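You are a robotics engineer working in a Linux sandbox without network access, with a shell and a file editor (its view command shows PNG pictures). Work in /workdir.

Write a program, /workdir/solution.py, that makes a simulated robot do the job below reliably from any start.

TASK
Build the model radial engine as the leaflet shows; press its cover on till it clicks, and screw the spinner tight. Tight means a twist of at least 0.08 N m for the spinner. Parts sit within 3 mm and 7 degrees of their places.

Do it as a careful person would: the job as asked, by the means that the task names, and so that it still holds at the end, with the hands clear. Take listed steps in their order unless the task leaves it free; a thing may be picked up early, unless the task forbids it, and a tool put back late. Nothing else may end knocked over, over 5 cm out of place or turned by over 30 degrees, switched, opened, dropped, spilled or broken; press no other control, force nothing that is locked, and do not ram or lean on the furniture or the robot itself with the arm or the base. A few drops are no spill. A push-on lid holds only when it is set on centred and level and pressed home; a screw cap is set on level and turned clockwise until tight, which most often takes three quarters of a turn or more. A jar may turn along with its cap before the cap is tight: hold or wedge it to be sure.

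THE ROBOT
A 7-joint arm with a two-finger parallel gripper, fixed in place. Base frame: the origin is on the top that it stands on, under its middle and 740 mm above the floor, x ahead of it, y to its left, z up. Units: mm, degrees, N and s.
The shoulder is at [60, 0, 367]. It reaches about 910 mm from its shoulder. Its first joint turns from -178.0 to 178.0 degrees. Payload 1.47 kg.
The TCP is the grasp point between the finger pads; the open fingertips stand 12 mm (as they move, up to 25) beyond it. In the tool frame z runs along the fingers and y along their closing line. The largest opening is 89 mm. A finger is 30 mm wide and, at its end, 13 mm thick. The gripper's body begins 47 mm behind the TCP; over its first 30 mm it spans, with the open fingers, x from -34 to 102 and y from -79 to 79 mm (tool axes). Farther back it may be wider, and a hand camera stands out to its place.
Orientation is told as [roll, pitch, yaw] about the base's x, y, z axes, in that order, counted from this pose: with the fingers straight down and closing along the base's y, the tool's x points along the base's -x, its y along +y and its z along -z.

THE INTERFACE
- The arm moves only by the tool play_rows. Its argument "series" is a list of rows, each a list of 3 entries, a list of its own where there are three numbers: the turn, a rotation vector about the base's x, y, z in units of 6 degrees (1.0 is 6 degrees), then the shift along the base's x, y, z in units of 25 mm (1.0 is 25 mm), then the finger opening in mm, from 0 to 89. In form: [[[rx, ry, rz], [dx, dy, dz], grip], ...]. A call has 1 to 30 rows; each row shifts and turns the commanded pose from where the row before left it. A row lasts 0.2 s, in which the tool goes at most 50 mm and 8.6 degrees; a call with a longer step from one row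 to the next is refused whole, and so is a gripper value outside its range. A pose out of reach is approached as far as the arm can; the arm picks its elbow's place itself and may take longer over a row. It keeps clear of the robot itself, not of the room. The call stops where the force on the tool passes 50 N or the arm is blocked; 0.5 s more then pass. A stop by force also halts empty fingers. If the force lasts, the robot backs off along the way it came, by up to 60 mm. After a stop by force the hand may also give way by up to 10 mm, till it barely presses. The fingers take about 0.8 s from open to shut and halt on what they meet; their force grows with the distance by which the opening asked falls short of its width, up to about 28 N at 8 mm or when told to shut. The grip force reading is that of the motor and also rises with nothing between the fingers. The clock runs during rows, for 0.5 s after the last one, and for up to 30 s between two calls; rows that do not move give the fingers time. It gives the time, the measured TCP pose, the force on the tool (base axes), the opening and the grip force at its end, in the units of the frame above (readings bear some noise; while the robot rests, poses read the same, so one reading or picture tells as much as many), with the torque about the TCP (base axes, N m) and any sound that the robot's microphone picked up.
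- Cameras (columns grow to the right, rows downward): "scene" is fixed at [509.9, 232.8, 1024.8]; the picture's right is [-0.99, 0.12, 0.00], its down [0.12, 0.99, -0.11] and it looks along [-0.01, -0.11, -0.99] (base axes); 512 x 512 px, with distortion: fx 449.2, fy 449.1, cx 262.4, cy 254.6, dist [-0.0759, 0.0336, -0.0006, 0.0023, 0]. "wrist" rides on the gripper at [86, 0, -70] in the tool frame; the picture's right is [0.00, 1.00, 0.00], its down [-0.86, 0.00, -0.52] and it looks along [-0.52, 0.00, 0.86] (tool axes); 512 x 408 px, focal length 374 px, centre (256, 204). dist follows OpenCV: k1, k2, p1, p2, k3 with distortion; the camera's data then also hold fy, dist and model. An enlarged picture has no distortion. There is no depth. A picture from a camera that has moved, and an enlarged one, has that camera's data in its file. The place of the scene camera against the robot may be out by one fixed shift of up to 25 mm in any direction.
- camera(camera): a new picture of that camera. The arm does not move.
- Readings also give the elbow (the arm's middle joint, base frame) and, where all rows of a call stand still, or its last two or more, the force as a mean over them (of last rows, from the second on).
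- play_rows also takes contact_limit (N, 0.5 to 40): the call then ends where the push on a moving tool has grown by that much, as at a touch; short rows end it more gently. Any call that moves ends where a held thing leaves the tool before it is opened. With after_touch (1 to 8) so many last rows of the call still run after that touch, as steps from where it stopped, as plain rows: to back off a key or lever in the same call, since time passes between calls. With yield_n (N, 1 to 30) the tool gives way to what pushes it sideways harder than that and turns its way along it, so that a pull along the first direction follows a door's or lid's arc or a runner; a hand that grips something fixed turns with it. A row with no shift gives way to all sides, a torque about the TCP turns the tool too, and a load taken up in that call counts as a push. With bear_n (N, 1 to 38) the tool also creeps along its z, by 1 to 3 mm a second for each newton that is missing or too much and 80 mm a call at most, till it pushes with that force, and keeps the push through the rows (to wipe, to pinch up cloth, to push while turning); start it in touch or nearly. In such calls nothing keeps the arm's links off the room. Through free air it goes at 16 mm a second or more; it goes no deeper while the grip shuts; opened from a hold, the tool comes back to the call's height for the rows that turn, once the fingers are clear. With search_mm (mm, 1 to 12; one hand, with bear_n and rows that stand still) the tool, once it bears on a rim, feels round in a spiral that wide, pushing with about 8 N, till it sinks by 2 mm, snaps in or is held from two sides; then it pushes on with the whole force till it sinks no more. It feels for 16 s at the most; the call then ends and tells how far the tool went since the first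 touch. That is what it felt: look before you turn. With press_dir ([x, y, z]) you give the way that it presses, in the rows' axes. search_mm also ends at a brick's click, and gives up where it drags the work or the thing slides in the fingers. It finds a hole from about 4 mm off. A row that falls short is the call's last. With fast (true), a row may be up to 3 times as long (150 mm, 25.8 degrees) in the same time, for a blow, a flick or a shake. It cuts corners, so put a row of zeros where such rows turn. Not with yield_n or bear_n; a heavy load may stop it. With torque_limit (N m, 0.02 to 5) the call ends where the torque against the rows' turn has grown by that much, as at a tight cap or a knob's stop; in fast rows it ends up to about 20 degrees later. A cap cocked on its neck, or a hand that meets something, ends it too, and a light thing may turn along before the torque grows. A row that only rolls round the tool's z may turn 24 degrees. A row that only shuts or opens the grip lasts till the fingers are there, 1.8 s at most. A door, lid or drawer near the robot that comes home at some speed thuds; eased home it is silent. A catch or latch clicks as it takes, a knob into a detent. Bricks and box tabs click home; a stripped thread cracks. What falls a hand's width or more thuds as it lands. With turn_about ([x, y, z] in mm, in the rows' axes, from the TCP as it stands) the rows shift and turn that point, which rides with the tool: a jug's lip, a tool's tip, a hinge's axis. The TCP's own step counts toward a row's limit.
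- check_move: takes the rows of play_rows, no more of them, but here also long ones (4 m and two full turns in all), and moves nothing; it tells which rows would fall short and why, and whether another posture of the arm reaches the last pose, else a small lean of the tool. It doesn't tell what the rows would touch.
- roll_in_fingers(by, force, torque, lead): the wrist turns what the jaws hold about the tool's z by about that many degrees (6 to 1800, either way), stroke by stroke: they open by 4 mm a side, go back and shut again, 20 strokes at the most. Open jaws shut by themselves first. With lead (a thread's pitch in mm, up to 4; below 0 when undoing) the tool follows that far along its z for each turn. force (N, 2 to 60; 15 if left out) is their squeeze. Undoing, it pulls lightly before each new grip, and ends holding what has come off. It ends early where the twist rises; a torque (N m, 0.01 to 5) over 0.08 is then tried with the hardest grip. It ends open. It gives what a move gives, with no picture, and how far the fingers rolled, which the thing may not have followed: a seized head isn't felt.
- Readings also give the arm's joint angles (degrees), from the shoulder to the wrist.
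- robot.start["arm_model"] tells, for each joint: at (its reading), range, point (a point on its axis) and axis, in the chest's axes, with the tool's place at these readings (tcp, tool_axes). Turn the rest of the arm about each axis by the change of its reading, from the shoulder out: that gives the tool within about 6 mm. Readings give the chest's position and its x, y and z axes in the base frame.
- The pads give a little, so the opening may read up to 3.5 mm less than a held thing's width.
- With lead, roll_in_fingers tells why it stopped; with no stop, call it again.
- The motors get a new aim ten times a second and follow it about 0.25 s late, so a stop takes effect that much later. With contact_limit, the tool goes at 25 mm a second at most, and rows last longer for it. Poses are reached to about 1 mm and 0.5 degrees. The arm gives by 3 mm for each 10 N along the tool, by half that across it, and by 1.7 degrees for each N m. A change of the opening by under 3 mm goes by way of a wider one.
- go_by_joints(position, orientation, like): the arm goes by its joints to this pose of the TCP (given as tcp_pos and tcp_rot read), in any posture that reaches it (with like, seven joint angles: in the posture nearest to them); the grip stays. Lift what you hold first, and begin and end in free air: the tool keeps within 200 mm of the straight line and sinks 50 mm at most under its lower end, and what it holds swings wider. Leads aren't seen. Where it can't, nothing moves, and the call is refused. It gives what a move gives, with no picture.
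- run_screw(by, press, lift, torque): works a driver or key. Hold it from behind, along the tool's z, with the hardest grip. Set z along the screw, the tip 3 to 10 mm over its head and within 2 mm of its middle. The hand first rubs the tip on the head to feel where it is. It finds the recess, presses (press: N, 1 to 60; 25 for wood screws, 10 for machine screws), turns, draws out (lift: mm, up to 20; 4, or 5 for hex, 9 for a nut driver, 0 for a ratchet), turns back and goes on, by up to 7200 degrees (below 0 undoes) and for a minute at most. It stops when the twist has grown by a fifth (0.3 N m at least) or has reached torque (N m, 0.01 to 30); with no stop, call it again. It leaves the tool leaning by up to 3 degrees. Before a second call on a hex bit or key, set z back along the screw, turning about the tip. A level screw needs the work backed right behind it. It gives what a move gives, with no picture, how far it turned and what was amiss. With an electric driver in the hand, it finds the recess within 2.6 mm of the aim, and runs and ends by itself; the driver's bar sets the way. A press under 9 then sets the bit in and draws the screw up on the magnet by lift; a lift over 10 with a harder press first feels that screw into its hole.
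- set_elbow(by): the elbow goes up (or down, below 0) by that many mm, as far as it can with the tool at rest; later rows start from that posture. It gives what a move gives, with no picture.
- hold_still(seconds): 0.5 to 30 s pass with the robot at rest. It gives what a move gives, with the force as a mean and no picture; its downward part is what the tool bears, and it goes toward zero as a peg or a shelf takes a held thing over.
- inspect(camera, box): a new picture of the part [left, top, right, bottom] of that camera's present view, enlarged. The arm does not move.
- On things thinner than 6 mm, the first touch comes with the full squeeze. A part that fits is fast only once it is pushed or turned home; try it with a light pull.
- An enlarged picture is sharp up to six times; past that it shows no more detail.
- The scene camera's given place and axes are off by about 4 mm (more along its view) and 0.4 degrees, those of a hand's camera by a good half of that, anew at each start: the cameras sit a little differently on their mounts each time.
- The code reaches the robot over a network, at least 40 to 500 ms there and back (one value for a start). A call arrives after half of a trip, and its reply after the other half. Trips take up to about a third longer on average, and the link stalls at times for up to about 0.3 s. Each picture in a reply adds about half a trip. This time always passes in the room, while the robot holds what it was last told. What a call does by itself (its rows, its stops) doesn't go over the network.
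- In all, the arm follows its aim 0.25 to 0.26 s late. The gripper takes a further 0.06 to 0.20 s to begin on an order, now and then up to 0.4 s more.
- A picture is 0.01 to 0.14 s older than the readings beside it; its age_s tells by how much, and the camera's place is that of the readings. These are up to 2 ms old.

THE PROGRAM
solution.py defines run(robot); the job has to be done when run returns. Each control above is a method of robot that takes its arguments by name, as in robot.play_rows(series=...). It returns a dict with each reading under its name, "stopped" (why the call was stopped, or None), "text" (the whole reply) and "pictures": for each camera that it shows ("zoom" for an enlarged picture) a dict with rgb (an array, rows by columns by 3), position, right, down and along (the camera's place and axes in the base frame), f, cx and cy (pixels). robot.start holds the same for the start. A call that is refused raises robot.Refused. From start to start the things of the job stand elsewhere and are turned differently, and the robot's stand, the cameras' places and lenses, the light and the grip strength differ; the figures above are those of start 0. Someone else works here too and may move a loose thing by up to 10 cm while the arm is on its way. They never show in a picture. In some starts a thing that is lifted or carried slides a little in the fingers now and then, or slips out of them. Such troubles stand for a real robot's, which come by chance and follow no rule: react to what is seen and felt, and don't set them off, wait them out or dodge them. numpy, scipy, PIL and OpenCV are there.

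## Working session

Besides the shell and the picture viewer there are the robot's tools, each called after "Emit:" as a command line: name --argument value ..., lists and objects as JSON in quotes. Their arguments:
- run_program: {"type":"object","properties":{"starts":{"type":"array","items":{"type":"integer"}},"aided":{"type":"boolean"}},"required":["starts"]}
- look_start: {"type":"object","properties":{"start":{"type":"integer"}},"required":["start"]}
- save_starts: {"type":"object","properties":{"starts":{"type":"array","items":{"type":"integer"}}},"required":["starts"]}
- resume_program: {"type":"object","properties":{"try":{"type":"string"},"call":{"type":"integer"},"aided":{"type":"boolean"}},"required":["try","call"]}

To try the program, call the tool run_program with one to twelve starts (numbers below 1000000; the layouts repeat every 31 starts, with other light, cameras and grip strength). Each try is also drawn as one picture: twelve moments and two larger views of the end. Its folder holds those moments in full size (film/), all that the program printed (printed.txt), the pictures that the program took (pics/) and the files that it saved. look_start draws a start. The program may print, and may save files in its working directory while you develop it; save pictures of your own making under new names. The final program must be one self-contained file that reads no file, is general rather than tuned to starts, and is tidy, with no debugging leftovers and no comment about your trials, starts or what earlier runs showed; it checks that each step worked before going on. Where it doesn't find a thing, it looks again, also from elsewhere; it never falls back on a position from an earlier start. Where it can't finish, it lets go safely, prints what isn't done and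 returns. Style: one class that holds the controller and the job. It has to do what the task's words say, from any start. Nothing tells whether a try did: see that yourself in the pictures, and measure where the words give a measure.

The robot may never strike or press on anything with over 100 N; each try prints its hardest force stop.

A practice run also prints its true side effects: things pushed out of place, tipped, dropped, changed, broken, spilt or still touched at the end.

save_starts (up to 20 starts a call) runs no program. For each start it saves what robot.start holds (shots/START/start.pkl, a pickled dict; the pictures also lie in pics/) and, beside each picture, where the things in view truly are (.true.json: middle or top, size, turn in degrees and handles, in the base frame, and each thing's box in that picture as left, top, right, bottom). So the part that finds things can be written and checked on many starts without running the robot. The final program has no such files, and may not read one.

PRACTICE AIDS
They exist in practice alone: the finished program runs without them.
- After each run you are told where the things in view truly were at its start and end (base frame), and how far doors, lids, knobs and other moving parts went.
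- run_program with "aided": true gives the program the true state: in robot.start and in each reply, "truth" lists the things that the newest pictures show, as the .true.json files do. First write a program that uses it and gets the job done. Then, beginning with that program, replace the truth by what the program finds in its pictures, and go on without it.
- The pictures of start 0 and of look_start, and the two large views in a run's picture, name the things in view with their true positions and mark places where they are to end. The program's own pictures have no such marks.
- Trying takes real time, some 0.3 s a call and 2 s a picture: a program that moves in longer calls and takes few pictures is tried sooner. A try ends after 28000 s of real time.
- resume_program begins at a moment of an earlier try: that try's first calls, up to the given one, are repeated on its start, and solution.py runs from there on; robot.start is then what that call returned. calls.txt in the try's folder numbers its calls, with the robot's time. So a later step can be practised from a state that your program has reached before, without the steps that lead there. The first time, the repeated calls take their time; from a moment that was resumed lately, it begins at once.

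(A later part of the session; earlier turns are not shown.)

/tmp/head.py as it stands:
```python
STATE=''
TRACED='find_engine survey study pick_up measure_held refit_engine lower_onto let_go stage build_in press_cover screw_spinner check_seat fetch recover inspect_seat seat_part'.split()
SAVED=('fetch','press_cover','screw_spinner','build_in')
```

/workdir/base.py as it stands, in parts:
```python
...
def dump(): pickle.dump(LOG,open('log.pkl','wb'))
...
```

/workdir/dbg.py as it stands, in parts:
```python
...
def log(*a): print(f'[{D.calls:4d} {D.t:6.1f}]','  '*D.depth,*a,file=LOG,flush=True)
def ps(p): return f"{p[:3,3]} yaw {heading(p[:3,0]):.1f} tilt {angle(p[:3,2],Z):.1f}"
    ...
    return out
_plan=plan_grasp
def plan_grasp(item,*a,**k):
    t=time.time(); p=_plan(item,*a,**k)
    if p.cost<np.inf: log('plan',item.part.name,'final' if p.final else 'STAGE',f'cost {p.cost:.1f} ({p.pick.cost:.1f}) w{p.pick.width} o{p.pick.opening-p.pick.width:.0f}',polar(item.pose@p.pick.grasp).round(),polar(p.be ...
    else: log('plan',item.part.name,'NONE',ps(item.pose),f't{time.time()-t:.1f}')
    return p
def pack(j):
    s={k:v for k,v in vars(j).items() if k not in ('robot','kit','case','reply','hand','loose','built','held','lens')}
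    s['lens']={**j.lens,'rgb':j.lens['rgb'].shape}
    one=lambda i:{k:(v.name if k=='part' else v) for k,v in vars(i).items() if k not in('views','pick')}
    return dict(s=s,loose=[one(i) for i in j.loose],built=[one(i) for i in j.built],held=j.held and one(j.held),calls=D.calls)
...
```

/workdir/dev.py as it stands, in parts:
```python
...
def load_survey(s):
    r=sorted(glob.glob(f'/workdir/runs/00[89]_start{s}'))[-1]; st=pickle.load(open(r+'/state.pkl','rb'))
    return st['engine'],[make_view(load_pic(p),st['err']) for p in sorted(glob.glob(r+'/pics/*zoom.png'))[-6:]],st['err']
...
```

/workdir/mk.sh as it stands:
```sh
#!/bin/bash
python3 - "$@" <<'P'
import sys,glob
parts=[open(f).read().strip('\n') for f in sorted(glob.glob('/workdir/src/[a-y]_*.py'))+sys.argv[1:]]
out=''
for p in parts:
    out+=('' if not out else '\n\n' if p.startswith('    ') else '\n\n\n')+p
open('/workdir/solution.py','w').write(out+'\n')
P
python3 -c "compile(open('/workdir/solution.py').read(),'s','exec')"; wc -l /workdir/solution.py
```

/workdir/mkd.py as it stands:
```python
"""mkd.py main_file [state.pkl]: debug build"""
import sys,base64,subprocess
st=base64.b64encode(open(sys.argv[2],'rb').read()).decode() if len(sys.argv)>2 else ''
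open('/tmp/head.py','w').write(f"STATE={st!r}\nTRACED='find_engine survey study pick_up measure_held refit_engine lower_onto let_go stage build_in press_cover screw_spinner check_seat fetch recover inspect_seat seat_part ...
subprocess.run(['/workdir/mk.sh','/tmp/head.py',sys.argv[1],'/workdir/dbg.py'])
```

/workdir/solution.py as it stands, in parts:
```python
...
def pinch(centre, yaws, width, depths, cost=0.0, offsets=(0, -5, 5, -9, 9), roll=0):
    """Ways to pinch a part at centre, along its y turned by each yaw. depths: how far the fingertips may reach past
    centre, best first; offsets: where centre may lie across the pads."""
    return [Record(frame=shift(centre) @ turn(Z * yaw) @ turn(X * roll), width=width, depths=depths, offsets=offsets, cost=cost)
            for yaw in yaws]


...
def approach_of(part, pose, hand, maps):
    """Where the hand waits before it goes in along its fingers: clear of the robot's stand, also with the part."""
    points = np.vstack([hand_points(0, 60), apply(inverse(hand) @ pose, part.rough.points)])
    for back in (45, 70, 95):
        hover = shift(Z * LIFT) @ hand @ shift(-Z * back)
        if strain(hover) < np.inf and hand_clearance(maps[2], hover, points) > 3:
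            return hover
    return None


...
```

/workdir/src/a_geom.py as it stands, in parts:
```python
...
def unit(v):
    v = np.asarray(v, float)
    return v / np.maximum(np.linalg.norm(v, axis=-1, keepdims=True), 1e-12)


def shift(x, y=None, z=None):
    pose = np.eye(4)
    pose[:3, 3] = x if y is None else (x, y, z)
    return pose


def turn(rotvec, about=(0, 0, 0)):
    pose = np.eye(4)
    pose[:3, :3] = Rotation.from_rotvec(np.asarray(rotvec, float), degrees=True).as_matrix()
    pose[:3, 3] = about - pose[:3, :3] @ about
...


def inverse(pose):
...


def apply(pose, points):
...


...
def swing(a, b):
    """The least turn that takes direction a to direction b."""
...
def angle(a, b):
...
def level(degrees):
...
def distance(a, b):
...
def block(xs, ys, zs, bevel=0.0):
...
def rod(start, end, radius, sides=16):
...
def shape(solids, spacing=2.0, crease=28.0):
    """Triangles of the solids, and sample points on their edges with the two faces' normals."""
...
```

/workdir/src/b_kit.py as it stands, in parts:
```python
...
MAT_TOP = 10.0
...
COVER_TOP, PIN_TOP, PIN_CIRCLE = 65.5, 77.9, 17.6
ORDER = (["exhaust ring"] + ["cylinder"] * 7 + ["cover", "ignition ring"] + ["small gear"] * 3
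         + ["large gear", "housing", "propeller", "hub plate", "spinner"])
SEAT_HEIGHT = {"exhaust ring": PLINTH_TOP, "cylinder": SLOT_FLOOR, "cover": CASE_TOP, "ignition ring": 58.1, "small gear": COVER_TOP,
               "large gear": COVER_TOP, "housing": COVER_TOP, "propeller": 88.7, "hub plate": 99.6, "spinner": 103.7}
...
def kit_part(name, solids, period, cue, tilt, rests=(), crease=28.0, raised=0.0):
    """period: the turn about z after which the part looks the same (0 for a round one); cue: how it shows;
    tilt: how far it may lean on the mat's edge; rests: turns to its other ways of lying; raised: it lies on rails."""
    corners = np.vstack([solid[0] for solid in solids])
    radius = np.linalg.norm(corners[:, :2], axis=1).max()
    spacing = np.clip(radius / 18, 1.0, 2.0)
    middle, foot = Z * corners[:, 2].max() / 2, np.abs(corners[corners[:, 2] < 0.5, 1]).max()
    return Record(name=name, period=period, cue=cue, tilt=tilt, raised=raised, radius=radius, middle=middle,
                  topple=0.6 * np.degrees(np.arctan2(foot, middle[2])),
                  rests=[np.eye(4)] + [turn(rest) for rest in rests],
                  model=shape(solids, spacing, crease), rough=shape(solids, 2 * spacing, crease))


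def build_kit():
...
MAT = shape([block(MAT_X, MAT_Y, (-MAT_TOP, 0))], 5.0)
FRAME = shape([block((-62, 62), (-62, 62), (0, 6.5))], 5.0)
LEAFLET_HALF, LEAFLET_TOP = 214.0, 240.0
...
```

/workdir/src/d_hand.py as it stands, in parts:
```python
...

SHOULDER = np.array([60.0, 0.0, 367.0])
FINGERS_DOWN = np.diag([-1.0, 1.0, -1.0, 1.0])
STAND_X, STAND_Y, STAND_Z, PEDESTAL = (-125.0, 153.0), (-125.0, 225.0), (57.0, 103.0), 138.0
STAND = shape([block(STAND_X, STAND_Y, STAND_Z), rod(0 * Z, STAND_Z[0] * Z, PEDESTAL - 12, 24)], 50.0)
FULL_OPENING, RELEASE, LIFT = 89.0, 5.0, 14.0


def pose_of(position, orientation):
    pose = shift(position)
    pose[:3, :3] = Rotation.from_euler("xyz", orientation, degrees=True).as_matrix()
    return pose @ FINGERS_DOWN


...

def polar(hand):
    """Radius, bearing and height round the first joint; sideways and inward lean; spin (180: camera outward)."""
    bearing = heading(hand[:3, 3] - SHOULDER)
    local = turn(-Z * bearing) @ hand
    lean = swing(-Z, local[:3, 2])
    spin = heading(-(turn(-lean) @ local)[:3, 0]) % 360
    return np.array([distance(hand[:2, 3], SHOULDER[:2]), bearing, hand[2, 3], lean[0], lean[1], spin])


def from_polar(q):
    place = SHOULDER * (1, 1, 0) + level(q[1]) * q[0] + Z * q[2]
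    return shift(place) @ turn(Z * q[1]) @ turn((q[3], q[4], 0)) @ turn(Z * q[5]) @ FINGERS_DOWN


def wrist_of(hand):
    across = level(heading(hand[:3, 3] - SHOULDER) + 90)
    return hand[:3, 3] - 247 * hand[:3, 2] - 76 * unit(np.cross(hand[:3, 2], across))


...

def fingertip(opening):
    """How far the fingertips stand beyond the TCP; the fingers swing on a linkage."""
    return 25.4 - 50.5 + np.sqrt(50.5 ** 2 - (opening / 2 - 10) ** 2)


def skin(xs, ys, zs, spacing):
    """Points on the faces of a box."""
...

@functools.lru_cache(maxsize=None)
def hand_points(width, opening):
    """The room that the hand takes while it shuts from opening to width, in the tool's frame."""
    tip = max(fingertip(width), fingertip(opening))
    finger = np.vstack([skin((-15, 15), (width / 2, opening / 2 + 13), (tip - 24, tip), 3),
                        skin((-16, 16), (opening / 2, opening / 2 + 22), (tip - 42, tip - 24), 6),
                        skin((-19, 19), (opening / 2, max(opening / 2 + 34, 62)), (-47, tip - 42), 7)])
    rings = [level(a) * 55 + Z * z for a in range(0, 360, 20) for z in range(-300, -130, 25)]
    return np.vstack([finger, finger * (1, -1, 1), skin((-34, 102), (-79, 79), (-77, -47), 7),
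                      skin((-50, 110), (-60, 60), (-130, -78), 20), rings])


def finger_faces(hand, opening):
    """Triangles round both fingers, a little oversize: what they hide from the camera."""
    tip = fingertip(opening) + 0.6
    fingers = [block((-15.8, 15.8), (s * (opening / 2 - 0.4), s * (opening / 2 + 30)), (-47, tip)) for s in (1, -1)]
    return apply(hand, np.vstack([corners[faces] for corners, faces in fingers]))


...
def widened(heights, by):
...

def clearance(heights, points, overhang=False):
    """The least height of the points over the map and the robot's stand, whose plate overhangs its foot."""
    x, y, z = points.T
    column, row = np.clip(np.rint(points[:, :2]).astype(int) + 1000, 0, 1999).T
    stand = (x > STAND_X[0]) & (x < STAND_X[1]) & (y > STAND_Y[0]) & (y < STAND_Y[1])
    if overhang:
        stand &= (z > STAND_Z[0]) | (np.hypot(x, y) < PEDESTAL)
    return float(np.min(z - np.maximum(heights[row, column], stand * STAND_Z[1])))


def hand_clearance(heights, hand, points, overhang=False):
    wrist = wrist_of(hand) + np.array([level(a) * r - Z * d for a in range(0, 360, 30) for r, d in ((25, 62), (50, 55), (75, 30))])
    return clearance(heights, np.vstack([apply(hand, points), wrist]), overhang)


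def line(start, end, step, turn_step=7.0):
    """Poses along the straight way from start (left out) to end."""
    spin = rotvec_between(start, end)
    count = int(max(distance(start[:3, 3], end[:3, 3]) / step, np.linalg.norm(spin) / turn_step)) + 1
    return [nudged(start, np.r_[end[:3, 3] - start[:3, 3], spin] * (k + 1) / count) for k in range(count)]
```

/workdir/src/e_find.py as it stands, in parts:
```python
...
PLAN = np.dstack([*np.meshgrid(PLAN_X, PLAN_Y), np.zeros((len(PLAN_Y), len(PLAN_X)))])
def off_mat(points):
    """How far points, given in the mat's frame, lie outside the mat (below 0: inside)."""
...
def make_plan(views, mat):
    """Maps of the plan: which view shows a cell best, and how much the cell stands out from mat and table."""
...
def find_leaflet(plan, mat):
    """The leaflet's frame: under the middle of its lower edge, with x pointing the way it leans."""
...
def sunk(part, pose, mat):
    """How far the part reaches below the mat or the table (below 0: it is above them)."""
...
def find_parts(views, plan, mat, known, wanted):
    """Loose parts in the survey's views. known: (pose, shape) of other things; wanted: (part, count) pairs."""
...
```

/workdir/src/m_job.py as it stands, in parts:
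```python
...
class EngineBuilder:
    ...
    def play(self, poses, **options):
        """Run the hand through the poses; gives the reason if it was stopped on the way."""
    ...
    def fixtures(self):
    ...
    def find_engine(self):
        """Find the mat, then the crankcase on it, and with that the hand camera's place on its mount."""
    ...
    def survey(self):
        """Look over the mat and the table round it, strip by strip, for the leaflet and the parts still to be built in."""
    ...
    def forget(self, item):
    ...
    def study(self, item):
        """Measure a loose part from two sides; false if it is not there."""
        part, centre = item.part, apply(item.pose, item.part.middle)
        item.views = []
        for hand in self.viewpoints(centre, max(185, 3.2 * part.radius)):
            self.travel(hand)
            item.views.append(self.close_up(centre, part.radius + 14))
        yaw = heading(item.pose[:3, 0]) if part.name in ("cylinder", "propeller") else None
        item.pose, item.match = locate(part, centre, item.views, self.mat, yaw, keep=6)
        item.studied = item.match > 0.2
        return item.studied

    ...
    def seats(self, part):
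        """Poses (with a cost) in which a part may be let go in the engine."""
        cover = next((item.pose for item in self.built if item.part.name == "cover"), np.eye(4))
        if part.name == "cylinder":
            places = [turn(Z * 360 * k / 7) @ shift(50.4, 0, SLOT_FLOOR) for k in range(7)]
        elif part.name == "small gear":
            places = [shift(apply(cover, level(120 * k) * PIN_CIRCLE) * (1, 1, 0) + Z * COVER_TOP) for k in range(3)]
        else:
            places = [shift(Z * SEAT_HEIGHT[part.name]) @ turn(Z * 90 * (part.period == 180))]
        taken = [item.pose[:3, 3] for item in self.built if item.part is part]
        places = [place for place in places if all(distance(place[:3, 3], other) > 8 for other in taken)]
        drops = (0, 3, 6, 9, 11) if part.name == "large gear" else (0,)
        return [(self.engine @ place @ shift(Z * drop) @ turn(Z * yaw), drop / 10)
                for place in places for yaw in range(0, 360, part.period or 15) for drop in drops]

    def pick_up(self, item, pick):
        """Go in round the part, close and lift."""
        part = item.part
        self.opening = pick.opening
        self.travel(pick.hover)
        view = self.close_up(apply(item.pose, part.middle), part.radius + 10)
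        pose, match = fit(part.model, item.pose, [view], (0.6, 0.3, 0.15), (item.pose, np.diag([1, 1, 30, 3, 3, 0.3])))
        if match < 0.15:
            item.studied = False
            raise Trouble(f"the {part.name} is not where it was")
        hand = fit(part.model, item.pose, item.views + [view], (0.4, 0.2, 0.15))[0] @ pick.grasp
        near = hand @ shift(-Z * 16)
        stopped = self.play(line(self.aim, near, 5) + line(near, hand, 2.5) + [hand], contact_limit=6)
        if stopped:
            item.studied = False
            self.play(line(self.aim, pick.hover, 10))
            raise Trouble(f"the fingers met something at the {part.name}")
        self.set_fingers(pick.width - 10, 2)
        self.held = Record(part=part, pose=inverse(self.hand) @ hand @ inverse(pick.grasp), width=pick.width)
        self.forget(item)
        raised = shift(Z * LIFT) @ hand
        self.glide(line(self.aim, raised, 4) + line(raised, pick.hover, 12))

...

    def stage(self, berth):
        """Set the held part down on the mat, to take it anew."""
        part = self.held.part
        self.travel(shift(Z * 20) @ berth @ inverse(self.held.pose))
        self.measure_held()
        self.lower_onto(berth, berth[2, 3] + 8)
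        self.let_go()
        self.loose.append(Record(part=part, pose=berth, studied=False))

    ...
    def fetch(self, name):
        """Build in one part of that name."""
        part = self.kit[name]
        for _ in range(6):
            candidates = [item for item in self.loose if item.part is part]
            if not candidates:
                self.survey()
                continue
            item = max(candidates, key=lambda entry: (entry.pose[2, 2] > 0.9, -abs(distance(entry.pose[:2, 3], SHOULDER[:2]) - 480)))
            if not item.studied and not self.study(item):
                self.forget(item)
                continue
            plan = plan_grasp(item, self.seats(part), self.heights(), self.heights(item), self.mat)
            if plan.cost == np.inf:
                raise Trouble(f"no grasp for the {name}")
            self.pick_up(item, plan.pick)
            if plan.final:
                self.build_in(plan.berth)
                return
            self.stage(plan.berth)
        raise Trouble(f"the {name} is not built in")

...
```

View /workdir/pics/hand.png

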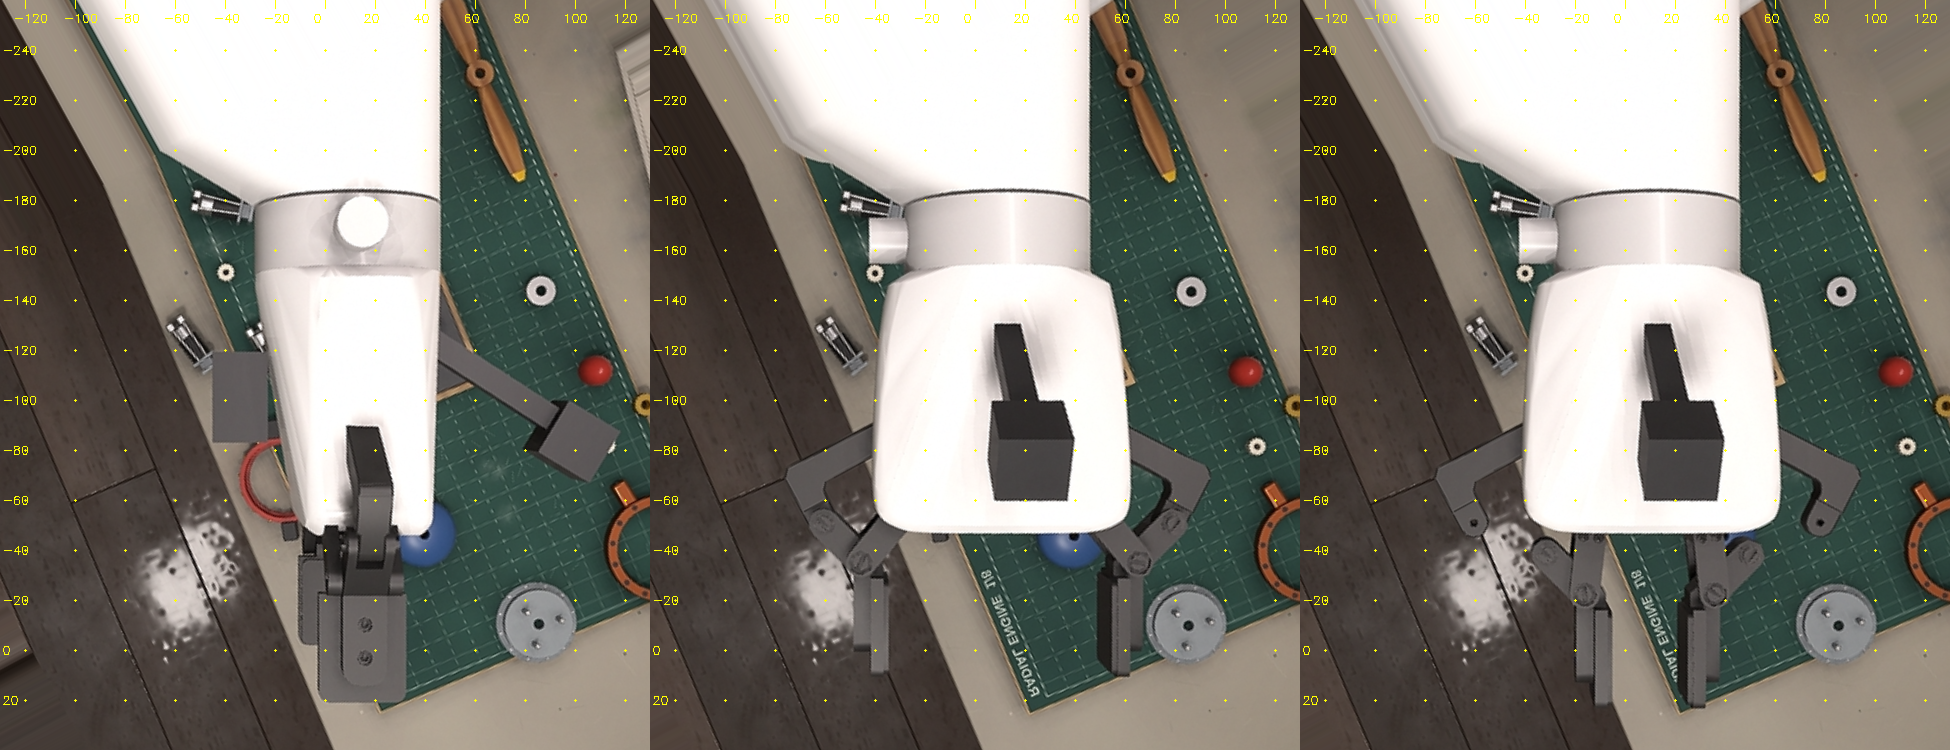

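```bash
cd /workdir
python3 - <<'E'
s=open('/workdir/src/d_hand.py').read()
a=s.index('SHOULDER = '); b=s.index('def pose_of')
s=s[:a]+'''SHOULDER = np.array([60.0, 0.0, 367.0])
FINGERS_DOWN = np.diag([-1.0, 1.0, -1.0, 1.0])
STAND_X, STAND_Y, STAND_Z, PEDESTAL = (-127.0, 157.0), (-127.0, 227.0), (53.0, 107.0), 138.0
STAND = shape([block(STAND_X, STAND_Y, STAND_Z), rod(0 * Z, STAND_Z[0] * Z, PEDESTAL - 12, 24)], 50.0)
FULL_OPENING, RELEASE, LIFT = 89.0, 5.0, 14.0


'''+s[b:]
a=s.index('def polar'); b=s.index('def from_polar')
s=s[:a]+'''def polar(hands):
    """Radius, bearing and height round the first joint; sideways and inward lean; spin (180: camera outward)."""
    offset, x, z = hands[..., :3, 3] - SHOULDER, hands[..., :3, 0], hands[..., :3, 2]
    bearing = np.arctan2(offset[..., 1], offset[..., 0])
    lean, way = np.degrees(np.arccos(np.clip(-z[..., 2], -1, 1))), np.arctan2(z[..., 1], z[..., 0]) - bearing
    back = -x - (z - Z) * x[..., 2:] / np.maximum(1 - z[..., 2:], 1e-6)
    spin = np.degrees(np.arctan2(back[..., 1], back[..., 0]) - bearing) % 360
    return np.stack([np.hypot(offset[..., 0], offset[..., 1]), np.degrees(bearing), hands[..., 2, 3],
                     lean * np.sin(way), -lean * np.cos(way), spin], -1)


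'''+s[b:]
a=s.index('def wrist_of'); b=s.index('def fingertip')
s=s[:a]+'''def wrist_of(hands):
    """The wrist's centre, which lies off the tool's axis toward the shoulder."""
    z = hands[..., :3, 2]
    flange = hands[..., :3, 3] - 247 * z
    toward = SHOULDER * (1, 1, 0) - flange * (1, 1, 0)
    toward = unit(toward + Z * (0.4 * np.linalg.norm(toward, axis=-1, keepdims=True)))
    return flange + 76 * unit(toward - z * np.sum(toward * z, axis=-1, keepdims=True) - Z * 0.3 * np.hypot(z[..., :1], z[..., 1:2]) ** 4)


def strain(hands):
    """How awkward poses are for the arm; infinite where they are out of reach."""
    _, bearing, _, sideways, inward, spin = np.moveaxis(polar(hands), -1, 0)
    wrist = wrist_of(hands) - SHOULDER
    stretch = np.linalg.norm(wrist, axis=-1)
    ahead = wrist[..., 0] * np.cos(np.radians(bearing)) + wrist[..., 1] * np.sin(np.radians(bearing))
    spare = 168 - abs(spin - 180) - abs(sideways) * np.interp(stretch, (200, 450), (1.6, 0.4))
    cost = (np.maximum(np.maximum(stretch - 590, 210 - stretch), 0) / 25 + np.maximum(40 - spare, 0) / 25 + abs(spin - 180) / 400
            + (sideways / 20) ** 2 + (inward / 45) ** 2)
    return np.where((140 < stretch) & (stretch < 636) & (ahead > 90) & (spare > 0) & (abs(sideways) < 48), cost, np.inf)


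'''+s[b:]
a=s.index('@functools.lru_cache(maxsize=None)\ndef hand_points'); b=s.index('def finger_faces')
s=s[:a]+'''@functools.lru_cache(maxsize=None)
def hand_points(width, opening):
    """The room that the hand takes while it shuts from opening to width, in the tool's frame; fingertips first."""
    tip = max(fingertip(width), fingertip(opening))
    half = np.vstack([skin((-15, 15), (width / 2, opening / 2 + 13), (tip - 9, tip), 4),
                      skin((-15, 15), (width / 2, opening / 2 + 14), (tip - 38, tip - 14), 7),
                      skin((-15, 15), (width / 2, opening / 2 + 24), (tip - 48, tip - 43), 8),
                      skin((-15, 15), (opening / 2, min(opening / 2 + 34, 80)), (-47, min(tip - 53, -35)), 9),
                      skin((-9, 9), (50, 81), (-90, -45), 9), skin((-29, 29), (0, 52), (-55, -47), 8),
                      skin((-36, 36), (0, 52), (-150, -77), 16), skin((-57, -32), (0, 25), (-120, -80), 9),
                      skin((36, 80), (0, 7), (-125, -88), 9),
                      apply(shift(86, 0, -70) @ turn(Y * -31), skin((-19, 15), (0, 17), (-28, 2), 7))])
    half = half[np.argsort(-half[:, 2], kind="stable")]
    rings = [level(a) * r + Z * z for a in range(0, 360, 30) for r, z in ((52, -165), (45, -200), (45, -240), (45, -290))]
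    return np.vstack([np.stack([half, half * (1, -1, 1)], 1).reshape(-1, 3), rings]).astype(np.float32)


'''+s[b:]
a=s.index('def clearance'); b=s.index('def line')
s=s[:a]+'''def clearance(heights, points, overhang=False):
    """The least height of the points over the map and the robot's stand, whose plate overhangs its foot."""
    x, y, z = np.moveaxis(points, -1, 0)
    column, row = (np.clip(v + 1000.5, 0, 1999).astype(np.int32) for v in (x, y))
    stand = (x > STAND_X[0]) & (x < STAND_X[1]) & (y > STAND_Y[0]) & (y < STAND_Y[1])
    if overhang:
        stand &= (z > STAND_Z[0]) | (x * x + y * y < PEDESTAL ** 2)
    return np.min(z - np.maximum(heights[row, column], stand * np.float32(STAND_Z[1])), axis=-1)


def spread(poses, points):
    """The points as each of the poses carries them."""
    poses = np.asarray(poses, np.float32)
    return np.asarray(points, np.float32) @ np.swapaxes(poses[..., :3, :3], -1, -2) + poses[..., None, :3, 3]


def hand_clearance(heights, hands, points, overhang=False):
    underside = np.array([level(a) * r - Z * d for a in range(0, 360, 30) for r, d in ((25, 62), (50, 55), (75, 30))])
    return np.minimum(clearance(heights, spread(hands, points), overhang), clearance(heights, wrist_of(hands)[..., None, :] + underside))


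'''+s[b:]
open('/workdir/src/d_hand.py','w').write(s)

s=open('/workdir/src/b_kit.py').read()
s=s.replace('''    return Record(name=name, period=period, cue=cue, tilt=tilt, raised=raised, radius=radius, middle=middle,
                  topple=0.6 * np.degrees(np.arctan2(foot, middle[2])),
                  rests=[np.eye(4)] + [turn(rest) for rest in rests],
                  model=shape(solids, spacing, crease), rough=shape(solids, 2 * spacing, crease))
''','''    model = shape(solids, spacing, crease)
    return Record(name=name, period=period, cue=cue, tilt=tilt, raised=raised, radius=radius, middle=middle,
                  topple=0.6 * np.degrees(np.arctan2(foot, middle[2])), rests=[np.eye(4)] + [turn(rest) for rest in rests],
                  turns=np.array([turn(Z * yaw) for yaw in range(0, 360, period or 15)]),
                  model=model, rough=shape(solids, 2 * spacing, crease), grasps=grasps_of(name, model))
''')
s=s.replace('''FRAME = shape([block((-62, 62), (-62, 62), (0, 6.5))], 5.0)''','''FRAME = shape([block((-62, 62), (-62, 62), (0, 6.5)), block((120, 150), (-9, 21), (0, 6.8))], 5.0)''')
open('/workdir/src/b_kit.py','w').write(s)
E
cat > src/f_grasp.py <<'E'
# ---------------------------------------------------------------- choosing grasps


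def pinch(centre, yaws, width, depths, cost=0.0, offsets=(0, -5, 5, -9, 9), roll=0):
    """Ways to pinch a part at centre, along its y turned by each yaw. depths: how far the fingertips may reach past
    centre, best first; offsets: where centre may lie across the pads."""
    return [Record(frame=shift(centre) @ turn(Z * yaw) @ turn(X * roll), width=width, depths=depths, offsets=offsets, cost=cost)
            for yaw in yaws]


def pinches_of(name):
    """The pinches of a part, leaving out those that its symmetry repeats."""
    both = (0, 180)

    def wall(radius, height, width, depths):
        return [p for a in range(0, 180, 15) for p in pinch(level(a) * radius + Z * height, (a - 90, a + 90), width, depths, 1.0, (0,))]

    def gear(width):
        faces = [p for roll in (90, -90) for p in pinch(Z * 5, (0,), 10.0, (width / 2 - 2, 2), 1.0, roll=roll)]
        return pinch(Z * 5, (0,), width, (3.3, 1.8, 0.3, -1.2)) + faces

    if name == "exhaust ring":
        return pinch((57, 0, 6), both, 12.0, (4.3, 2.8, 1.3), 0.0, (-6, 6, -9, 9, 0)) + wall(40.2, 6, 11.3, (4.3, 2.8, 1.3))
    if name == "ignition ring":
        return (pinch(Z * 4, range(-50, 51, 10), 76.0, (2.6, 1.4, 0.4, -1), offsets=(0, -5, 5, -9, 9, -12, 12))
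                + pinch((47, 0, 6), both, 12.4, (4.3, 2.8, 1.3), 0.8, (-8, 8, -11, 11)) + wall(33.4, 4.5, 9.2, (2.6, 1.4)))
    if name == "cylinder":
        barrel = [p for yaw, cost in ((180, 0.0), (0, 0.5)) for p in pinch((5, 0, 10), (yaw,), 19.9, (7, 5.5, 4, 2.5), cost, (0, -3, 3, -7, 7))]
        return (barrel + pinch((16, 0, 11), both, 19.9, (5, 2.5), 2.0, (-9, 9))
                + pinch((0.2, 0, 13), (90, 270), 54.4, (10, 7, 4, 1), 1.0, (0, -4, 4, -8, 8))
                + [p for roll in (90, -90) for p in pinch((5, 0, 10.5), both, 21.0, (7, 4, 2), 1.5, (0, -5, 5, -9, 9), roll)])
    if name == "cover":
        return (pinch(Z * 6, range(0, 120, 15), 59.7, (2.7, 1.5, 0.3))
                + pinch((PIN_CIRCLE, 0, 17), range(0, 360, 30), 5.1, (5, 3), 2.0, (0, -9, 9)))
    if name == "housing":
        return pinch(Z * 7, (0,), 58.8, (4.5, 3, 1.5, 0))
    if name == "propeller":
        return pinch(Z * 5.5, (0, -12, 12), 23.9, (3.8, 2.3, 0.8))
    if name == "hub plate":
        return pinch(Z * 2, (0,), 25.8, (1.0, 0.4))
    if name == "spinner":
        return pinch(Z * 7, (0,), 25.9, (5.3, 3.8, 2.3))
    return gear(13.5 if name == "small gear" else 18.3)


def grasps_of(name, model):
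    """A part's grasps in which the fingers meet it only at the pinch: the hand's pose in the part's frame, the width
    between the pads, and a cost."""
    found = []
    pitches = np.array([turn(Y * pitch) @ FINGERS_DOWN for pitch in range(0, 360, 10)])
    for way in pinches_of(name):
        for (rank, depth), (order, offset) in itertools.product(enumerate(way.depths), enumerate(way.offsets)):
            poses = way.frame @ pitches @ shift(-offset, 0, depth - fingertip(way.width))
            x, y, z = np.moveaxis(spread(np.linalg.inv(poses), model.points), -1, 0)
            fouling = (abs(x) < 16) & (z < fingertip(way.width) + 0.8) & (abs(abs(y) - way.width / 2 - 9.7) < 9.2)
            fouling |= (abs(x) < 30) & (z < -44)
            found += [(pose, way.width, way.cost + 0.25 * rank + 0.3 * ((order + 1) // 2)) for pose in poses[~fouling.any(1)]]
    poses, widths, costs = map(np.array, zip(*found))
    return Record(poses=poses, widths=widths, costs=costs)


def margin_maps(heights):
    return [widened(heights, by) for by in (1, 3, 6)]


def squeeze_cost(maps, hands, width, gap, overhang=False):
    """How hemmed in the hand is, with its fingers opened by gap; infinite where it would touch something."""
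    points = hand_points(round(width), round(min(width + gap, FULL_OPENING)))
    cost = np.where(clearance(maps[0], spread(hands, points[:240]), overhang) < 0.7, np.inf, 0.0)
    for heights, extra in zip(maps, (np.inf, 1.2, 0.3)):
        open_ = np.nonzero(cost < np.inf)[0]
        cost[open_] += np.where(hand_clearance(heights, hands[open_], points, overhang) < 0.7, extra, 0.0)
    return cost


def approach_of(part, pose, hand, pick, room):
    """Where the hand waits before it goes in along its fingers: clear of the robot's stand, also with the part."""
    shutting = hand_points(round(pick.width), round(pick.opening))
    points = np.vstack([shutting, apply(inverse(hand) @ pose, part.rough.points)])
    for back, lift in itertools.product((45, 70, 95, 30), (LIFT, 6)):
        hover = shift(Z * lift) @ hand @ shift(-Z * back)
        way = np.array(line(hand @ shift(-Z * 8), hover, 10) + [shift(Z * lift) @ hand])
        if (strain(hover) < np.inf and hand_clearance(room.all[2], hover, points) > 3
                and hand_clearance(room.rest[0], way, shutting, True).min() > 0):
            return hover, lift
    return None, 0


def picks(part, pose, room):
    """The grasps that the arm can take on a lying part, about cheapest first."""
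    grasps = part.grasps
    hands = (pose @ part.turns[:, None] @ grasps.poses).reshape(-1, 4, 4)
    index = np.nonzero((hands[:, 2, 2] < -0.4) & (abs(hands[:, 2, 1]) < 0.6))[0]
    least = grasps.costs[index % len(grasps.costs)] + strain(hands[index])
    order = np.argsort(least)[:np.isfinite(least).sum()]
    for first in range(0, len(order), 60):
        batch, bound = index[order[first:first + 60]], least[order[first:first + 60]]
        styles, found = batch % len(grasps.costs), []
        for width in np.unique(grasps.widths[styles]):
            same = np.nonzero(grasps.widths[styles] == width)[0]
            squeeze = np.array([squeeze_cost(room.rest, hands[batch[same]], width, gap, True) + extra for gap, extra in ((11, 0), (6, 0.6), (3.5, 1.5))])
            found += [Record(style=styles[k], grasp=grasps.poses[styles[k]], hand=hands[batch[k]], width=width, least=bound[0],
                             opening=min(width + (11, 6, 3.5)[costs.argmin()], FULL_OPENING), cost=bound[k] + costs.min())
                      for k, costs in zip(same, squeeze.T) if costs.min() < np.inf]
        yield from sorted(found, key=lambda pick: pick.cost)


def best_berth(berths, costs, pick, maps, bound=np.inf):
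    """The best of these poses for letting go of a part that is held as in pick, if it costs less than bound."""
    hands, best = berths @ pick.grasp, (bound, None)
    least = costs + strain(hands) + np.where(strain(shift(Z * 70) @ hands) < np.inf, 0, np.inf)
    order = np.argsort(least)
    for first in range(0, len(order), 24):
        batch = order[first:first + 24]
        batch = batch[least[batch] < best[0]]
        if not len(batch):
            break
        total = least[batch] + squeeze_cost(maps, hands[batch], pick.width, RELEASE)
        if total.min() < best[0]:
            best = (total.min(), berths[batch[total.argmin()]])
    return best if best[1] is not None else (np.inf, None)


def direct_plans(part, pose, seats, room):
    """Ways to take a lying part straight to one of its seats, the best first."""
    plans = []
    for pick in picks(part, pose, room) if pose[2, 2] > 0.3 else ():
        plans.sort(key=lambda plan: plan.cost)
        while plans and plans[0].cost <= pick.least + 0.2:
            yield plans.pop(0)
        if pick.style not in room.seating:
            room.seating[pick.style] = best_berth(seats.poses, seats.costs, pick, room.rest)
        cost, seat = room.seating[pick.style]
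        if seat is not None:
            plans.append(Record(pick=pick, berth=seat, final=True, cost=pick.cost + 2 * cost))
    yield from sorted(plans, key=lambda plan: plan.cost)


def free_spots(part, heights, mat):
    """A few well separated places on the mat with most room round them, at an easy reach."""
    cells = apply(mat, PLAN[::4, ::4])
    column, row = np.moveaxis(np.clip(np.rint(cells[..., :2]).astype(int) + 1000, 0, 1999), -1, 0)
    room = 4 * ndimage.distance_transform_edt(heights[row, column] < MAT_TOP + 1)
    reach = np.linalg.norm((cells - SHOULDER)[..., :2], axis=2)
    score = np.minimum(room - part.radius, 45) - 0.15 * np.maximum(abs(reach - 480) - 120, 0)
    score[(room < 12) | (off_mat(PLAN[::4, ::4]) > -min(part.radius, 35) - 15)] = -np.inf
    found = []
    while len(found) < 5 and score.max() > -np.inf:
        found.append(cells[np.unravel_index(score.argmax(), score.shape)])
        score[np.linalg.norm(cells - found[-1], axis=2) < 70] = -np.inf
    return found


def staging_poses(part, rest, room, mat):
    """Poses (with a cost) in which a part lies on the mat in the way of rest, clear of everything."""
    lying = shift(-apply(rest, part.middle)) @ rest
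    lying = shift(-Z * apply(lying, part.model.points)[:, 2].min()) @ lying
    places = free_spots(part, room.rest[0], mat)
    poses = np.array([shift(place) @ turn(Z * yaw) @ lying for place in places for yaw in range(0, 360, 15)]).reshape(-1, 4, 4)
    free = clearance(room.rest[2], spread(poses, part.rough.points)) > -0.5
    return poses[free], np.repeat(np.arange(len(places)) * 0.15, 24)[free]


def staging_plans(part, pose, seats, room, mat):
    """Ways to set a part down in the open, nearer to upright. It may be let go tilted as long as it falls the right way."""
    lean, plans, tried = angle(pose[:3, 2], Z), [], set()
    lyings = [(rest, angle(rest[:3, 2], Z)) for rest in part.rests]
    lyings = [(rest, left, *staging_poses(part, rest, room, mat)) for rest, left in lyings if left < min(lean + 40, 100)]
    for pick in picks(part, pose, room):
        if plans and pick.least + 3 > min(plan.cost for plan in plans) + 0.5:
            break
        if pick.style in tried:
            continue
        tried.add(pick.style)
        for rest, left, poses, costs in lyings:
            axis = pick.grasp[:3, 1]
            if abs((rest[:3, :3] @ axis)[2]) > 0.1 or not len(poses):
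                continue
            for tilt in np.arange(-3, 4) / 3 * (part.topple if left < 1 else 10):
                tilted = turn(axis * tilt, part.middle)
                if (rest @ tilted @ pick.grasp)[2, 2] > -0.4:
                    continue
                rise = apply(rest, part.model.points)[:, 2].min() - apply(rest @ tilted, part.model.points)[:, 2].min()
                extra = 3 + left / 15 + (tilt / 20) ** 2
                bound = min([plan.cost + 0.5 for plan in plans] + [np.inf]) - pick.cost
                cost, berth = best_berth(shift(Z * rise) @ poses @ tilted, costs + extra, pick, room.rest, bound)
                if berth is not None:
                    plans.append(Record(pick=pick, berth=berth, final=False, cost=pick.cost + cost,
                                        settled=shift(-Z * rise) @ berth @ inverse(tilted)))
    plans = sorted(plans, key=lambda plan: plan.cost)[:8]
    for plan in plans:
        sequel = next(direct_plans(part, plan.settled, seats, room), None)
        plan.cost += 6 if sequel is None else min(sequel.cost, 6)
    return sorted(plans, key=lambda plan: plan.cost)


def plans_for(item, seats, heights, others, mat):
    """Ways to handle a lying part, the best first: straight to a seat, or by way of a better place on the mat."""
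    room = Record(all=margin_maps(heights), rest=margin_maps(others), seating={})
    direct = direct_plans(item.part, item.pose, seats, room)

    def in_order():
        plan = next(direct, None)
        while plan is not None and plan.cost < 4:
            yield plan
            plan = next(direct, None)
        late = [plan] + list(itertools.islice(direct, 20)) if plan is not None else []
        yield from sorted(late + staging_plans(item.part, item.pose, seats, room, mat), key=lambda entry: entry.cost)

    for plan in in_order():
        plan.pick.hover, plan.pick.lift = approach_of(item.part, item.pose, plan.pick.hand, plan.pick, room)
        if plan.pick.hover is not None:
            yield plan
E
python3 - <<'E'
s=open('/workdir/src/m_job.py').read()
s=s.replace('''        return [(self.engine @ place @ shift(Z * drop) @ turn(Z * yaw), drop / 10)
                for place in places for yaw in range(0, 360, part.period or 15) for drop in drops]
''','''        poses, costs = zip(*[(self.engine @ place @ shift(Z * drop) @ spin, drop / 20)
                             for place in places for spin in part.turns for drop in drops])
        return Record(poses=np.array(poses), costs=np.array(costs))
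''')
open('/workdir/src/m_job.py','w').write(s)
E
cat > t3.py <<'E'
from dev import *
import sys,os
class R: pass
KIT=build_kit()
def offline(s):
    r=R(); r.start=pickle.load(open(f'shots/{s}/start.pkl','rb')); globals()['build_kit']=lambda:KIT
    j=EngineBuilder(r); j.kit=KIT
    E,V,j.camera_error=load_survey(s); j.engine=j.mat=E
    f=f'/tmp/surv{s}.pkl'
    if not os.path.exists(f):
        p=make_plan(V,E); j.leaflet=find_leaflet(p,E)
        L=find_parts(V,p,E,j.fixtures()+[(np.eye(4),STAND)],[(k,ORDER.count(k.name)) for k in j.kit.values()])
        pickle.dump((j.leaflet,[(i.part.name,i.pose) for i in L]),open(f,'wb'))
    j.leaflet,L=pickle.load(open(f,'rb')); j.loose=[Record(part=j.kit[n],pose=p) for n,p in L]
    for i in j.loose:
        if angle(i.pose[:3,2],Z)<8: i.pose=turn(swing(i.pose[:3,2],Z),apply(i.pose,i.part.middle))@i.pose
        i.pose=shift(Z*(sunk(i.part,i.pose,E)+i.part.raised))@i.pose
    return j
if __name__=='__main__':
  for s in map(int,sys.argv[1:]):
    j=offline(s); print('start',s,flush=True)
    for name in ORDER:
        part=j.kit[name]
        for k in range(4):
            item=max([i for i in j.loose if i.part is part],key=lambda e:(e.pose[2,2]>0.9,-abs(distance(e.pose[:2,3],SHOULDER[:2])-480)))
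            t=time.time(); p=next(plans_for(item,j.seats(part),j.heights(),j.heights(item),j.mat),None); t=time.time()-t
            if p is None: print('  NONE',name,ps(item.pose),round(t,1),flush=True); j.forget(item); break
            if p.cost>3 or t>3 or len(sys.argv)==2: print(f"  {name} r{polar(item.pose)[0]:.0f} tilt{angle(item.pose[:3,2],Z):.0f} {'final' if p.final else 'STAGE'} cost {p.cost:.1f} ({p.pick.cost:.1f}) w{p.pick.width} o{p.pick.opening-p.pick.width:.0f}",polar(p.pick.hand)[3:].round(),polar(p.berth@p.pick.grasp).round(),f"tilt {angle(p.berth[:3,2],Z):.0f} t{t:.1f}",flush=True)
            if p.final:
                seat=inverse(j.engine)@p.berth; seat[2,3]=SEAT_HEIGHT[name]
                j.built.append(Record(part=part,pose=seat)); j.forget(item); break
            item.pose=p.settled
E
time python3 -c "
from dev import *
t=time.time(); K=build_kit(); print(time.time()-t,{k:len(p.grasps.costs) for k,p in K.items()},len(hand_points(20,31)))
q=np.array([400,20,50,10,-20,130.]); print(polar(from_polar(q)))
for q in ([500,0,30,0,0,180],[700,0,30,0,-30,180],[700,0,30,0,-65,180],[150,0,30,0,30,180],[400,0,30,0,40,180]):
    h=from_polar(q); print(wrist_of(h), h[:3,3]-247*h[:3,2]-76*unit(np.cross(h[:3,2],Y)))
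"; timeout 500 python3 t3.py 7
```

```text
3.1275484561920166 {'exhaust ring': 558, 'ignition ring': 9468, 'propeller': 804, 'housing': 720, 'spinner': 540, 'cover': 518, 'cylinder': 4584, 'hub plate': 360, 'large gear': 1440, 'small gear': 1440} 2152
[400.  20.  50.  10. -20. 130.]
[484.   0. 277.] [484.   0. 277.]
[571.69   0.   204.22] [570.68   0.   205.91]
[529.09   0.    58.71] [504.02   0.    65.51]
[267.06   0.   280.81] [267.68   0.   281.91]
[558.51   0.   265.53] [560.55   0.   268.06]
start 7
  exhaust ring r624 tilt0 final cost 0.4 (0.3) w12.0 o11 [ -0.  -0. 183.] [354.  11.  53.  -0.   0. 169.] tilt 0 t1.3
  cylinder r577 tilt0 STAGE cost 4.3 (1.0) w54.4 o11 [ -0.  -0. 165.] [537.  -3.  35.   0.  -0. 183.] tilt 0 t2.2
  cylinder r537 tilt0 final cost 0.2 (0.2) w19.9 o11 [  0.  -0. 273.] [472.  10.  72.  -0.   0. 183.] tilt 0 t0.3
  cylinder r330 tilt0 final cost 0.7 (0.6) w19.9 o11 [ -0.   0. 157.] [366.  13.  72.  -0.   0. 154.] tilt 0 t0.3
  cylinder r310 tilt0 final cost 0.7 (0.3) w19.9 o11 [ 0. -0. 71.] [411.   2.  72.  -0.   0.  88.] tilt 0 t0.6
  cylinder r297 tilt0 final cost 1.0 (0.9) w19.9 o11 [ -0.   0. 158.] [366.   5.  72.  -0.   0. 213.] tilt 0 t0.5
  cylinder r218 tilt0 STAGE cost 9.8 (5.6) w54.4 o11 [ 27.  13. 116.] [548.  -3.  43.  -1.  21. 183.] tilt 9 t1.5
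  cylinder r537 tilt0 final cost 0.7 (0.5) w19.9 o11 [ 0. -0. 94.] [457.   4.  72.  -0.   0. 137.] tilt 0 t0.4
  cylinder r121 tilt0 STAGE cost 7.8 (2.5) w19.9 o11 [  7.  39. 169.] [534.  -3.  46.  -1.  22. 183.] tilt 18 t1.1
  cylinder r537 tilt0 final cost 1.2 (0.8) w19.9 o11 [  0.  -0. 183.] [404.  18.  72.  -0.   0.  98.] tilt 0 t0.4
  NONE cylinder [155.25  74.5    0.02] yaw 79.31 tilt 0.00 0.8
  cover r711 tilt0 final cost 1.5 (1.0) w59.7 o11 [  3. -10. 196.] [413.  10.  93.  -6.  -8. 140.] tilt 0 t0.6
  ignition ring r446 tilt12 final cost 0.6 (0.5) w76.0 o11 [-11.   6. 100.] [416.  10.  86.  -0.   0. 170.] tilt 0 t0.6
  small gear r539 tilt10 final cost 1.6 (0.9) w13.5 o11 [  6.  -8. 180.] [433.  10. 107.  -0.   0. 200.] tilt 0 t2.1
  small gear r647 tilt0 final cost 1.2 (0.3) w13.5 o11 [  0.   0. 178.] [412.   7. 102.  -0.   0. 248.] tilt 0 t1.4
  small gear r754 tilt0 final cost 6.3 (2.0) w13.5 o11 [ -2. -20. 174.] [400.  12. 107. -13. -15. 138.] tilt 0 t8.8
  large gear r591 tilt0 final cost 2.1 (0.4) w18.3 o11 [  0.  -0. 231.] [416.  10. 115.  -0.   0. 185.] tilt 0 t1.4
  housing r632 tilt0 final cost 0.1 (0.0) w58.8 o11 [  0.  -0. 179.] [416.  10. 100.  -0.   0. 200.] tilt 0 t0.2
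  propeller r238 tilt0 final cost 0.8 (0.6) w23.9 o11 [ -4.   9. 201.] [420.  10. 128.   2.  10. 170.] tilt 0 t0.3
  hub plate r422 tilt0 final cost 0.0 (0.0) w25.8 o11 [ -0.  -0. 187.] [416.  10. 136.  -0.   0. 185.] tilt 0 t0.2
  spinner r565 tilt0 final cost 0.0 (0.0) w25.9 o11 [  0.   0. 184.] [416.  10. 141.  -0.   0. 185.] tilt 0 t0.2
real	0m4.397s
user	0m4.164s
sys	0m0.279s
```

```bash
cd /workdir && python3 - <<'E'
s=open('/workdir/src/d_hand.py').read()
a=s.index('def wrist_of'); b=s.index('def strain')
s=s[:a]+'''def wrist_of(hands):
    """The wrist's centre, which lies off the tool's axis in the plane of the arm."""
    z = hands[..., :3, 2]
    flange = hands[..., :3, 3] - 247 * z
    return flange - 76 * unit(np.cross(z, np.cross(Z, flange - SHOULDER)))


'''+s[b:]
open('/workdir/src/d_hand.py','w').write(s)
s=open('/workdir/src/m_job.py').read()
s=s.replace('''            plan = plan_grasp(item, self.seats(part), self.heights(), self.heights(item), self.mat)
            if plan.cost == np.inf:
''','''            plan = next(plans_for(item, self.seats(part), self.heights(), self.heights(item), self.mat), None)
            if plan is None:
''')
s=s.replace("self.stage(plan.berth)","self.stage(plan)")
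s=s.replace('''    def stage(self, berth):
        """Set the held part down on the mat, to take it anew."""
        part = self.held.part
''','''    def stage(self, plan):
        """Set the held part down on the mat, to take it anew."""
        part, berth = self.held.part, plan.berth
''').replace("Record(part=part, pose=berth, studied=False)","Record(part=part, pose=plan.settled, studied=False)")
s=s.replace('''        if stopped:
            item.studied = False
''','''        if stopped and distance(self.hand[:3, 3], hand[:3, 3]) < 2.5:
            hand = shift(Z * 0.7) @ self.hand
            self.play([hand])
        elif stopped:
            item.studied = False
''').replace("raised = shift(Z * LIFT) @ hand","raised = shift(Z * pick.lift) @ hand")
open('/workdir/src/m_job.py','w').write(s)
s=open('/workdir/dbg.py').read()
a=s.index('_plan=plan_grasp'); b=s.index('def pack')
s=s[:a]+'''_plan=plans_for
def plans_for(item,*a,**k):
    t=time.time()
    for p in _plan(item,*a,**k):
        log('plan',item.part.name,'final' if p.final else 'STAGE',f'cost {p.cost:.1f} ({p.pick.cost:.1f}) w{p.pick.width} o{p.pick.opening-p.pick.width:.0f}',polar(p.pick.hand).round(),polar(p.berth@p.pick.grasp).round(),'tcp in part',p.pick.grasp[:3,3],'cam',p.pick.grasp[:3,0],f't{time.time()-t:.1f}')
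        yield p
    log('plan',item.part.name,'NO MORE',ps(item.pose),f't{time.time()-t:.1f}')
'''+s[b:]
open('/workdir/dbg.py','w').write(s)
E
cat > main1.py <<'E'
def main(j):
    if not STATE: j.find_engine(); j.survey()
    for name in ORDER[len(j.built):17]: j.fetch(name)
E
python3 mkd.py main1.py runs/010_start0/state0021.pkl
```

```text
1408 /workdir/solution.py
```

Emit:
resume_program --try "010_start0" --call 21

```text
start 0: the program ran to its end; ended at 372 s after 148 calls; force stops 0; side effects: none; picture: runs/012_start0/film.png
truly, at the start (base frame, mm): exhaust ring middle [774.0, -77.0, 16.0], turned 169.0 degrees; finned cylinder middle [486.0, 175.0, 21.0], turned 170.0 degrees; finned cylinder middle [243.0, -38.0, 21.0], turned 33.0 degrees; finned cylinder middle [454.0, 235.0, 11.0], turned 164.0 degrees; finned cylinder middle [354.0, 166.0, 21.0], turned 123.0 degrees; finned cylinder middle [365.0, 10.0, 21.0], turned -29.0 degrees; finned cylinder middle [330.0, 72.0, 21.0], turned 167.0 degrees; finned cylinder middle [274.0, 170.0, 21.0], turned 166.0 degrees; ignition ring middle [594.0, 207.0, 16.0], turned -167.0 degrees; large gear middle [653.0, -113.0, 15.0], turned -135.0 degrees; small gear middle [407.0, 184.0, 15.0], turned 51.0 degrees; small gear middle [437.0, 132.0, 15.0], turned 147.0 degrees; small gear middle [673.0, -68.0, 15.0], turned -165.0 degrees; gear housing middle [683.0, 111.0, 22.0], turned 90.0 degrees; propeller middle [330.0, -87.0, 16.0], turned 180.0 degrees; hub plate middle [526.0, -65.0, 19.0], turned 180.0 degrees
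truly, at the end (base frame, mm): exhaust ring middle [520.0, 69.0, 32.0], turned -180.0 degrees; finned cylinder middle [470.0, 82.0, 66.0], turned 167.0 degrees; finned cylinder middle [498.0, 116.0, 56.0], turned 116.0 degrees; finned cylinder middle [569.0, 82.0, 56.0], turned 13.0 degrees; finned cylinder middle [520.0, 19.0, 56.0], turned -90.0 degrees; finned cylinder middle [560.0, 38.0, 56.0], turned -39.0 degrees; finned cylinder middle [480.0, 39.0, 56.0], turned -141.0 degrees; finned cylinder middle [542.0, 116.0, 56.0], turned 64.0 degrees; ignition ring middle [594.0, 207.0, 16.0], turned -167.0 degrees; small gear middle [407.0, 184.0, 15.0], turned 51.0 degrees; small gear middle [437.0, 132.0, 15.0], turned 147.0 degrees; gear housing middle [683.0, 111.0, 22.0], turned 90.0 degrees; propeller middle [330.0, -87.0, 16.0], turned -180.0 degrees; hub plate middle [526.0, -65.0, 19.0], turned -180.0 degrees; crankcase cover middle [796.0, 46.0, 21.0], turned 65.0 degrees; spinner middle [609.0, -84.0, 24.0], turned -149.0 degrees
olution.py", line 1326, in main
    for name in ORDER[len(j.built):17]: j.fetch(name)
                                        ~~~~~~~^^^^^^
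  File "solution.py", line 1391, in g
    try: r=f(self,*a,**k)
           ~^^^^^^^^^^^^^
  File "solution.py", line 1305, in fetch
    self.pick_up(item, plan.pick)
    ~~~~~~~~~~~~^^^^^^^^^^^^^^^^^
  File "solution.py", line 1391, in g
    try: r=f(self,*a,**k)
           ~^^^^^^^^^^^^^
  File "solution.py", line 1194, in pick_up
    raise Trouble(f"the fingers met something at the {part.name}")
<run_path>.Trouble: the fingers met something at the cover

built 8 robot t 372.1 real 363 calls 169
```

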